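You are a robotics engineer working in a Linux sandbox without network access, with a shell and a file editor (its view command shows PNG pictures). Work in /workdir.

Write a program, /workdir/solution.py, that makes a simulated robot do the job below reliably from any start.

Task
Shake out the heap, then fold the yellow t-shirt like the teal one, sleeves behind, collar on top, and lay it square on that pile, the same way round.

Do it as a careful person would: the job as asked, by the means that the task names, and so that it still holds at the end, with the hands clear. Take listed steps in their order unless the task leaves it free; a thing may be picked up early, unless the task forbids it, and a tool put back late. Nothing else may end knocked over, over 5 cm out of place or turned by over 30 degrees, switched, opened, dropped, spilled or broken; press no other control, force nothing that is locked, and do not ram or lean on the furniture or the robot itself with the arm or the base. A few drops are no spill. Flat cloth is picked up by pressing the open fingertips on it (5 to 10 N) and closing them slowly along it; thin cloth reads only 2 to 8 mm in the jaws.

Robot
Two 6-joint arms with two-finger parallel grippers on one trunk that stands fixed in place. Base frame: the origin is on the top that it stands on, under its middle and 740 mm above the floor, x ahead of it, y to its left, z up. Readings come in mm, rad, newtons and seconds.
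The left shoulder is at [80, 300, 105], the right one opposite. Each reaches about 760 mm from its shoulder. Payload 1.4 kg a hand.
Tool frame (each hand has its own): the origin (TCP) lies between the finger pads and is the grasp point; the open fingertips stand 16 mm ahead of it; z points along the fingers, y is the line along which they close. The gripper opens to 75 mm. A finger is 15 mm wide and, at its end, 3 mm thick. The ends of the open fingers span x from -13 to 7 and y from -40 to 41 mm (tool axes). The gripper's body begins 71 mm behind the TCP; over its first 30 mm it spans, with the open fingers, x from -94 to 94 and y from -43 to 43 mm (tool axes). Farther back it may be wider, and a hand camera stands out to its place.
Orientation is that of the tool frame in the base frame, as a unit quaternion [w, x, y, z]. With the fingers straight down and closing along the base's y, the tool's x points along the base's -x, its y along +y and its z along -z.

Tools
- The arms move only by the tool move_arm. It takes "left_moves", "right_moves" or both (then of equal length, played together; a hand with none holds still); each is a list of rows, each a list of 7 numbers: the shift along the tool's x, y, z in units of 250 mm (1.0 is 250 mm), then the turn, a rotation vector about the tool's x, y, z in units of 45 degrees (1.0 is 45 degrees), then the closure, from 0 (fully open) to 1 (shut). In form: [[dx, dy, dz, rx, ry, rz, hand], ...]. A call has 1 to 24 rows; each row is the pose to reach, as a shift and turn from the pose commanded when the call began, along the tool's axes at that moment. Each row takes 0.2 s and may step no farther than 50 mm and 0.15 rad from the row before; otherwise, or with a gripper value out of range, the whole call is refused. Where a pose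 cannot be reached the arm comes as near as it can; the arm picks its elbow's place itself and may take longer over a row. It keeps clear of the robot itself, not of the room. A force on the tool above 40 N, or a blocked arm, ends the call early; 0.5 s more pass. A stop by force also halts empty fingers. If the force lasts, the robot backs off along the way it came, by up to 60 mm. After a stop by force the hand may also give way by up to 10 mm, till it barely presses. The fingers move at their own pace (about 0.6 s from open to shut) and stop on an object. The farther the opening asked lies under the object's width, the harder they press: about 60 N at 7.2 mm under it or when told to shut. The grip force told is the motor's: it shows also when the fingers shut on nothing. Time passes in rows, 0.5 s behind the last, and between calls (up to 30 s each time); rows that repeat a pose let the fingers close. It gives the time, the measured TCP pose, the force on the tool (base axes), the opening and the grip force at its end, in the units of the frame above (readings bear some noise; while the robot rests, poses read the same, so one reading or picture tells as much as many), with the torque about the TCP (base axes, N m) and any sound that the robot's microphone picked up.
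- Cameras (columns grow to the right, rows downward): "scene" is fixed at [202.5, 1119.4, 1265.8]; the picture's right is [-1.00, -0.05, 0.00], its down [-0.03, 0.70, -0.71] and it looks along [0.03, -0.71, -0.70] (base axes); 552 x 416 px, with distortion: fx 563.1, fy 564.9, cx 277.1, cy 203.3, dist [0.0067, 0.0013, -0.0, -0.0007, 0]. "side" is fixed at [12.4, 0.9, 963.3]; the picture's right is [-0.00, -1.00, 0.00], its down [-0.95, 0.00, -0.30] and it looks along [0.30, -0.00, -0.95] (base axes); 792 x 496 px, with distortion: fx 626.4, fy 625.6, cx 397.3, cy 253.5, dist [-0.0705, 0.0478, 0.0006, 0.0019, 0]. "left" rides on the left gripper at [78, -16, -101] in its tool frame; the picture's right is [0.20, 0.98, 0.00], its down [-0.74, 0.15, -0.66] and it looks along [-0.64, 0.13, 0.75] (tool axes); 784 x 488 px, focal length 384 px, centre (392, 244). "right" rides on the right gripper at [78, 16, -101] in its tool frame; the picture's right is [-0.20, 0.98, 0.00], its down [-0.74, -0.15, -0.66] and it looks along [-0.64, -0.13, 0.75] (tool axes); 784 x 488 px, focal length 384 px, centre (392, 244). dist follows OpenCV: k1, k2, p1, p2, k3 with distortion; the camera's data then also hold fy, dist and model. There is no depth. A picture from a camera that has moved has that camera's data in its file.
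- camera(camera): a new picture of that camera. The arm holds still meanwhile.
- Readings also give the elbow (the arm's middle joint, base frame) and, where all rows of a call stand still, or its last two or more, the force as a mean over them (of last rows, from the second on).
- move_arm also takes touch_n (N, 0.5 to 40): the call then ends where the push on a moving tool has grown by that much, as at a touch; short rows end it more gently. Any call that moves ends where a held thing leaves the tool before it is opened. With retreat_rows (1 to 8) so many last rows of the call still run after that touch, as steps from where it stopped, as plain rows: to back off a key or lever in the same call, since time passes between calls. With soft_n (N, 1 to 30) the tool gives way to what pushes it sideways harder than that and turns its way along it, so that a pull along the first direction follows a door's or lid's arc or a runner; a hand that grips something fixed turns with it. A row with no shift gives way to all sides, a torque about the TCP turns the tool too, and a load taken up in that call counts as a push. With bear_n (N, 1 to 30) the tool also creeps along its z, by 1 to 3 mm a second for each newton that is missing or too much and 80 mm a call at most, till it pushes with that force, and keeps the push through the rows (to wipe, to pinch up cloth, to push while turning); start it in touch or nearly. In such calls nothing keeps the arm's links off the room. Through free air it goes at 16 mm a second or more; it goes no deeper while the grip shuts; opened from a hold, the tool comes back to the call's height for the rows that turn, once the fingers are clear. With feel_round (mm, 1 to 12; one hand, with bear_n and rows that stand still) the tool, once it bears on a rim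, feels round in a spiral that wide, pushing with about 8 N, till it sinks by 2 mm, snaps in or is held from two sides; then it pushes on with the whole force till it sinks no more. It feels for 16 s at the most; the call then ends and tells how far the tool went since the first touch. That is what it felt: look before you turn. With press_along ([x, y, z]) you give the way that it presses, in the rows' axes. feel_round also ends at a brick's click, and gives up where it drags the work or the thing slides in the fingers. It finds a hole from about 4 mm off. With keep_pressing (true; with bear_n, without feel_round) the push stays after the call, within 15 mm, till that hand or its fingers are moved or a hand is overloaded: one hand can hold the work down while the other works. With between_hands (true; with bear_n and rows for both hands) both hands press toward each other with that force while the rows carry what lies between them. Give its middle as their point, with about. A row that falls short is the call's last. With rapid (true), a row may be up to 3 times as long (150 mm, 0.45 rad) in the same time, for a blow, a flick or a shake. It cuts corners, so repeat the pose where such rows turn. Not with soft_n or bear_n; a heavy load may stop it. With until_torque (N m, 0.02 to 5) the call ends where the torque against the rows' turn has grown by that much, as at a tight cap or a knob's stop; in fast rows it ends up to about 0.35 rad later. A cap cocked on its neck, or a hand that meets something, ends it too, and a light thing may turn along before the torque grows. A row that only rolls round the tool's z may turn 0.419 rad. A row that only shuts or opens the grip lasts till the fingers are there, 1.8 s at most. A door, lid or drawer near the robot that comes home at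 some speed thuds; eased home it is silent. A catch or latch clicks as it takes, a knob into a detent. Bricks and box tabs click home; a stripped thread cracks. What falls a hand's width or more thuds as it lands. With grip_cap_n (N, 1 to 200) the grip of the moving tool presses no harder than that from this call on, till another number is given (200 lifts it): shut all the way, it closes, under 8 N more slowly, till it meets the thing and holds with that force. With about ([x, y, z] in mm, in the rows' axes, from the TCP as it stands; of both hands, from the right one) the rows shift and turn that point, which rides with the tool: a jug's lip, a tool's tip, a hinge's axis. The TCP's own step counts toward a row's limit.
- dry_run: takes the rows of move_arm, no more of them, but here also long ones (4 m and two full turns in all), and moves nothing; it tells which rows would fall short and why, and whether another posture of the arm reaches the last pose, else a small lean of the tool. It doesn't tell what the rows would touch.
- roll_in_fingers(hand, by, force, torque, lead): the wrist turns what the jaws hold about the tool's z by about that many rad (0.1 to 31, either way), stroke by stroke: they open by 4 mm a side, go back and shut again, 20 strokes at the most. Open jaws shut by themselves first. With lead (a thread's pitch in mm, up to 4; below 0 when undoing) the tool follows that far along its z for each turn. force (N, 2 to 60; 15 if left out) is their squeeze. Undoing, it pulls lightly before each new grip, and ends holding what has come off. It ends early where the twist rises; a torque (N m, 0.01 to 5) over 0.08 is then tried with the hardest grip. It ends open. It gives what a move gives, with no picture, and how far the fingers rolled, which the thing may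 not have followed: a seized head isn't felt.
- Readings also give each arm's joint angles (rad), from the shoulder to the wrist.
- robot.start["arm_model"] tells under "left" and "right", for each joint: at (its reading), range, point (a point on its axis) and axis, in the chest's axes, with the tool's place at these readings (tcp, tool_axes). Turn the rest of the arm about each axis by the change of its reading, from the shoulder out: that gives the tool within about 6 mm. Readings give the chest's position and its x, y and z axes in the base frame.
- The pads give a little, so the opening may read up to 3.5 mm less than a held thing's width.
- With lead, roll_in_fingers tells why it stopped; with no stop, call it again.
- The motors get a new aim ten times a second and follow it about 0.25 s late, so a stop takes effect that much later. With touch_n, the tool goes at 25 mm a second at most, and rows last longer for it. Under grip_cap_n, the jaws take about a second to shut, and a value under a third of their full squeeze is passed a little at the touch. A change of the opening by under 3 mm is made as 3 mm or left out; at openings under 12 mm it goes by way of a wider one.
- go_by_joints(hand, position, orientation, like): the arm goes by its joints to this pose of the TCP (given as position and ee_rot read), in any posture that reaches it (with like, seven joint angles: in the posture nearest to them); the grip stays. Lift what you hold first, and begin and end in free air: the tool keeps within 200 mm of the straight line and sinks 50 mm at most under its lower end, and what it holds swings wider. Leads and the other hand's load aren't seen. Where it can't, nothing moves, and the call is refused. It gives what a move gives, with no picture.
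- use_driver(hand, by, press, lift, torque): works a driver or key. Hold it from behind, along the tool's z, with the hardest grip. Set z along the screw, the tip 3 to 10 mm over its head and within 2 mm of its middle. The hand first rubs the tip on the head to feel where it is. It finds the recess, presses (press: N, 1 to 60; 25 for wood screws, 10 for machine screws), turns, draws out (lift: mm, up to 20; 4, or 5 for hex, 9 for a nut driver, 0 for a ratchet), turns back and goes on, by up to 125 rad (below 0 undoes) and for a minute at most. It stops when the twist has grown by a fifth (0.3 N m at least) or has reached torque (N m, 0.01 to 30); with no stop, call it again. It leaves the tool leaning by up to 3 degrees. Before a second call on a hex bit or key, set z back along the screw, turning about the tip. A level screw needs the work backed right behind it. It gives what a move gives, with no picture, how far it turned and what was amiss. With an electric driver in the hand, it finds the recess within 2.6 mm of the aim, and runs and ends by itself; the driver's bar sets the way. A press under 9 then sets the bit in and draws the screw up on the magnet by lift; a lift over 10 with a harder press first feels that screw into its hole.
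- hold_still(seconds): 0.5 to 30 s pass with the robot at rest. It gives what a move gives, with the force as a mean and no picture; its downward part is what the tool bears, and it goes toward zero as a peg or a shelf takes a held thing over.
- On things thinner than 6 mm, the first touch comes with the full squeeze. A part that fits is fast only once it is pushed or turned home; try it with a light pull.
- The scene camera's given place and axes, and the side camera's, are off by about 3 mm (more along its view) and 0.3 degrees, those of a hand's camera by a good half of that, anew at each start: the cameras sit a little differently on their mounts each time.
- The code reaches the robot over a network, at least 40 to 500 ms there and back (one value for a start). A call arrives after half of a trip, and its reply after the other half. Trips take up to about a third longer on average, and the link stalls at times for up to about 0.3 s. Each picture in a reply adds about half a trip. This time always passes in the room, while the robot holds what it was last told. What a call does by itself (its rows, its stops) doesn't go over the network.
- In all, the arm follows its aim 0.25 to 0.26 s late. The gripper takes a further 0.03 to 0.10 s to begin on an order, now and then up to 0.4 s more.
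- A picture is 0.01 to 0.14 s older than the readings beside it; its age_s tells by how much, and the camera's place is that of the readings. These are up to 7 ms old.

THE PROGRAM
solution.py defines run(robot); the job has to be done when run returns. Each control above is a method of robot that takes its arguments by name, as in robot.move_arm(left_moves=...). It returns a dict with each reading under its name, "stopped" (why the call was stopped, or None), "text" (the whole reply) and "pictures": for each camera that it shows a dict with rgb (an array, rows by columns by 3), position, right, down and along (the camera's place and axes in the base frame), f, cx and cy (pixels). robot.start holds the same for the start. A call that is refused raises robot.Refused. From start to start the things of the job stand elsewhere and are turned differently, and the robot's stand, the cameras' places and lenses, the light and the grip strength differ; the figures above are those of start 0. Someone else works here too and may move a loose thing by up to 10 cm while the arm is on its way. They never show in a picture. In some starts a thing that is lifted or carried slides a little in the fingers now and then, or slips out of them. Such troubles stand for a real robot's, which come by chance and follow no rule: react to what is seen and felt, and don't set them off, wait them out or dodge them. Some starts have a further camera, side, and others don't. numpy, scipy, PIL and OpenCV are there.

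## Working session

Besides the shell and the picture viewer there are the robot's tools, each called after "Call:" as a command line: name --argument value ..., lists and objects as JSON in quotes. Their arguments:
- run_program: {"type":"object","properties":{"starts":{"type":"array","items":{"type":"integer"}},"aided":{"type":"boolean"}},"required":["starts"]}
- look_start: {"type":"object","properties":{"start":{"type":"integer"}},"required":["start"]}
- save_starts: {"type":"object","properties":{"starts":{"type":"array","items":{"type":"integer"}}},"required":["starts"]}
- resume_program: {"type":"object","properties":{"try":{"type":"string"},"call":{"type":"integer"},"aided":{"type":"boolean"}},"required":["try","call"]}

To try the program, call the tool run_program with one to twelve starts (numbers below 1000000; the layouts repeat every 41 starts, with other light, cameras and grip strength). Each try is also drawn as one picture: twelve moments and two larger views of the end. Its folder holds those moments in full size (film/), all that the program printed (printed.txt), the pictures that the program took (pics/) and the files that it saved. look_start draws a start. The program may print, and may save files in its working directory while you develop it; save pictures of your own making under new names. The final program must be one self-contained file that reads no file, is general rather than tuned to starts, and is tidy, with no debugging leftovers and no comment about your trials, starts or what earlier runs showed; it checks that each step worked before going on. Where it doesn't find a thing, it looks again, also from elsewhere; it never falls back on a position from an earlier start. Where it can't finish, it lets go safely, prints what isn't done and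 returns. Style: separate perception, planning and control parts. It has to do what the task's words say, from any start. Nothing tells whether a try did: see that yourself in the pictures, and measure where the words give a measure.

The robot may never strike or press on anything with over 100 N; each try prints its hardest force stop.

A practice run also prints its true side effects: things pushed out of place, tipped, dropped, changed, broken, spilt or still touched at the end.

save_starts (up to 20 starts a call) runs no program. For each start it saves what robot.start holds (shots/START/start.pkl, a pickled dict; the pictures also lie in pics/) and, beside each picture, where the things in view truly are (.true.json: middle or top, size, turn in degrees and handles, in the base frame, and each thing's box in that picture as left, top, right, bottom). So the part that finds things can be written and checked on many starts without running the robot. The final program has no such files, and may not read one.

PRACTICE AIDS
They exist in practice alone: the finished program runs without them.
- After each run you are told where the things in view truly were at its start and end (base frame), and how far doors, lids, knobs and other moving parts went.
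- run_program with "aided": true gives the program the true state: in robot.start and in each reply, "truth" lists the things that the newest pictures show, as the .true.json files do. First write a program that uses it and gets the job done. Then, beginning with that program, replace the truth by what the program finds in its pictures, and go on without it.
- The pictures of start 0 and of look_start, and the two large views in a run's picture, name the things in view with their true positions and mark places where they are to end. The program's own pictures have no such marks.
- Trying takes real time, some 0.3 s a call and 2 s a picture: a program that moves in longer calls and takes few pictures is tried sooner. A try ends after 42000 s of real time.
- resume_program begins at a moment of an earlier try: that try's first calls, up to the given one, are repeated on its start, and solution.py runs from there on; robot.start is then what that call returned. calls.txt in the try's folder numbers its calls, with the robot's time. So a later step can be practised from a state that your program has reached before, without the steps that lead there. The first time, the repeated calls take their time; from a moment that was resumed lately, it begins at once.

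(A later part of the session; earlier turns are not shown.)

View /workdir/runs/079_start123020/film.png

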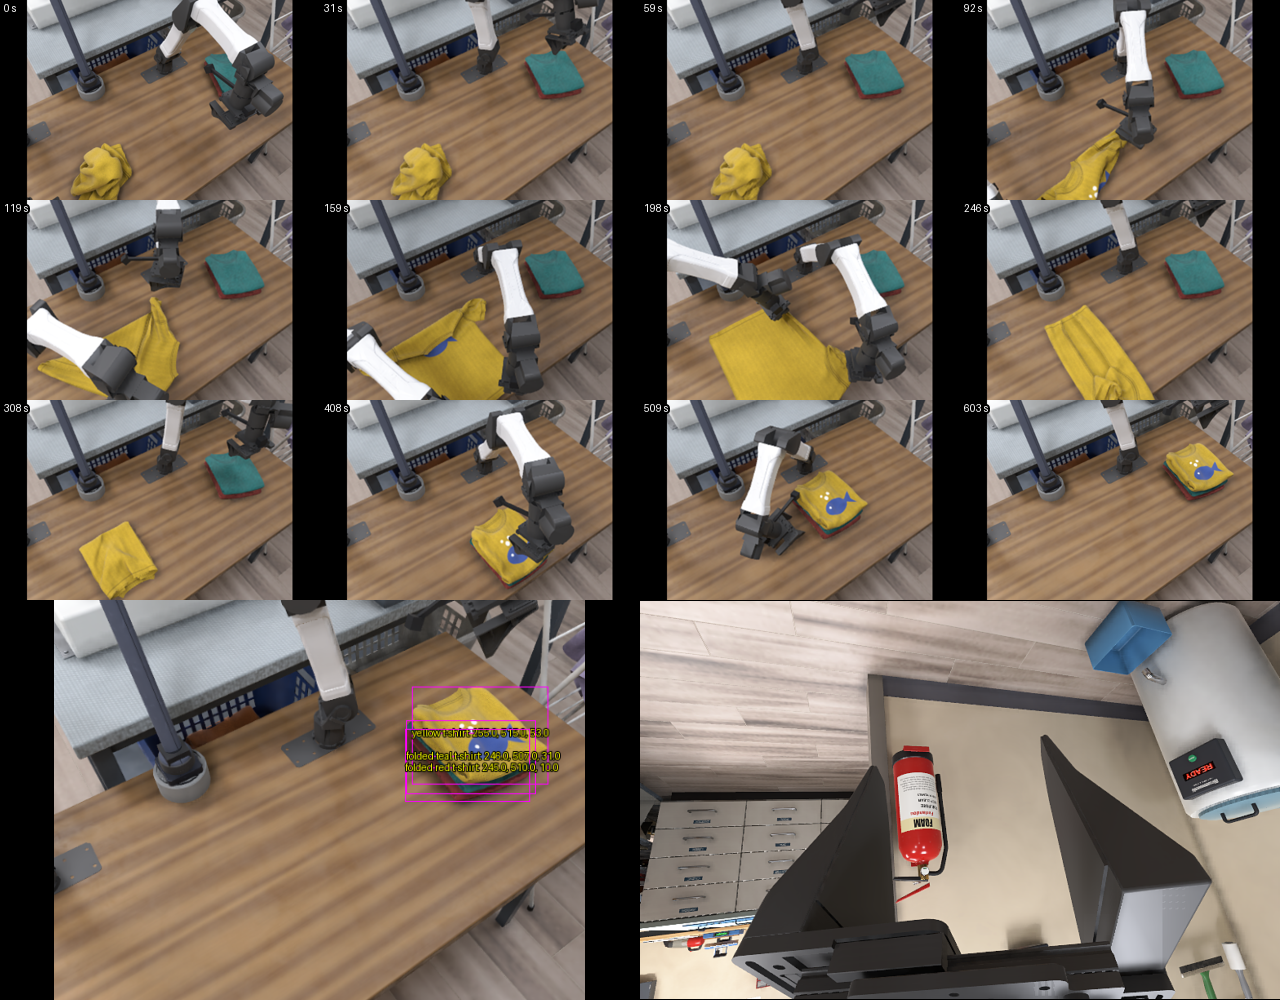

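```bash
cd /workdir && cmp <(cat old/src_079/*.py) solution.py && echo "identical to the tested file" && python3 -m py_compile solution.py && awk 'length>120' solution.py; grep -nE "open\(|imwrite|imread|pickle|truth|TODO|debug|trial|import os" solution.py; grep -n "print(" solution.py | grep -v shows_print
```

```text
identical to the tested file
1889:        print("The yellow t-shirt lies folded on the pile.")
1891:        print(f"Not done: {job.left_to_do} ({reason}).")
```

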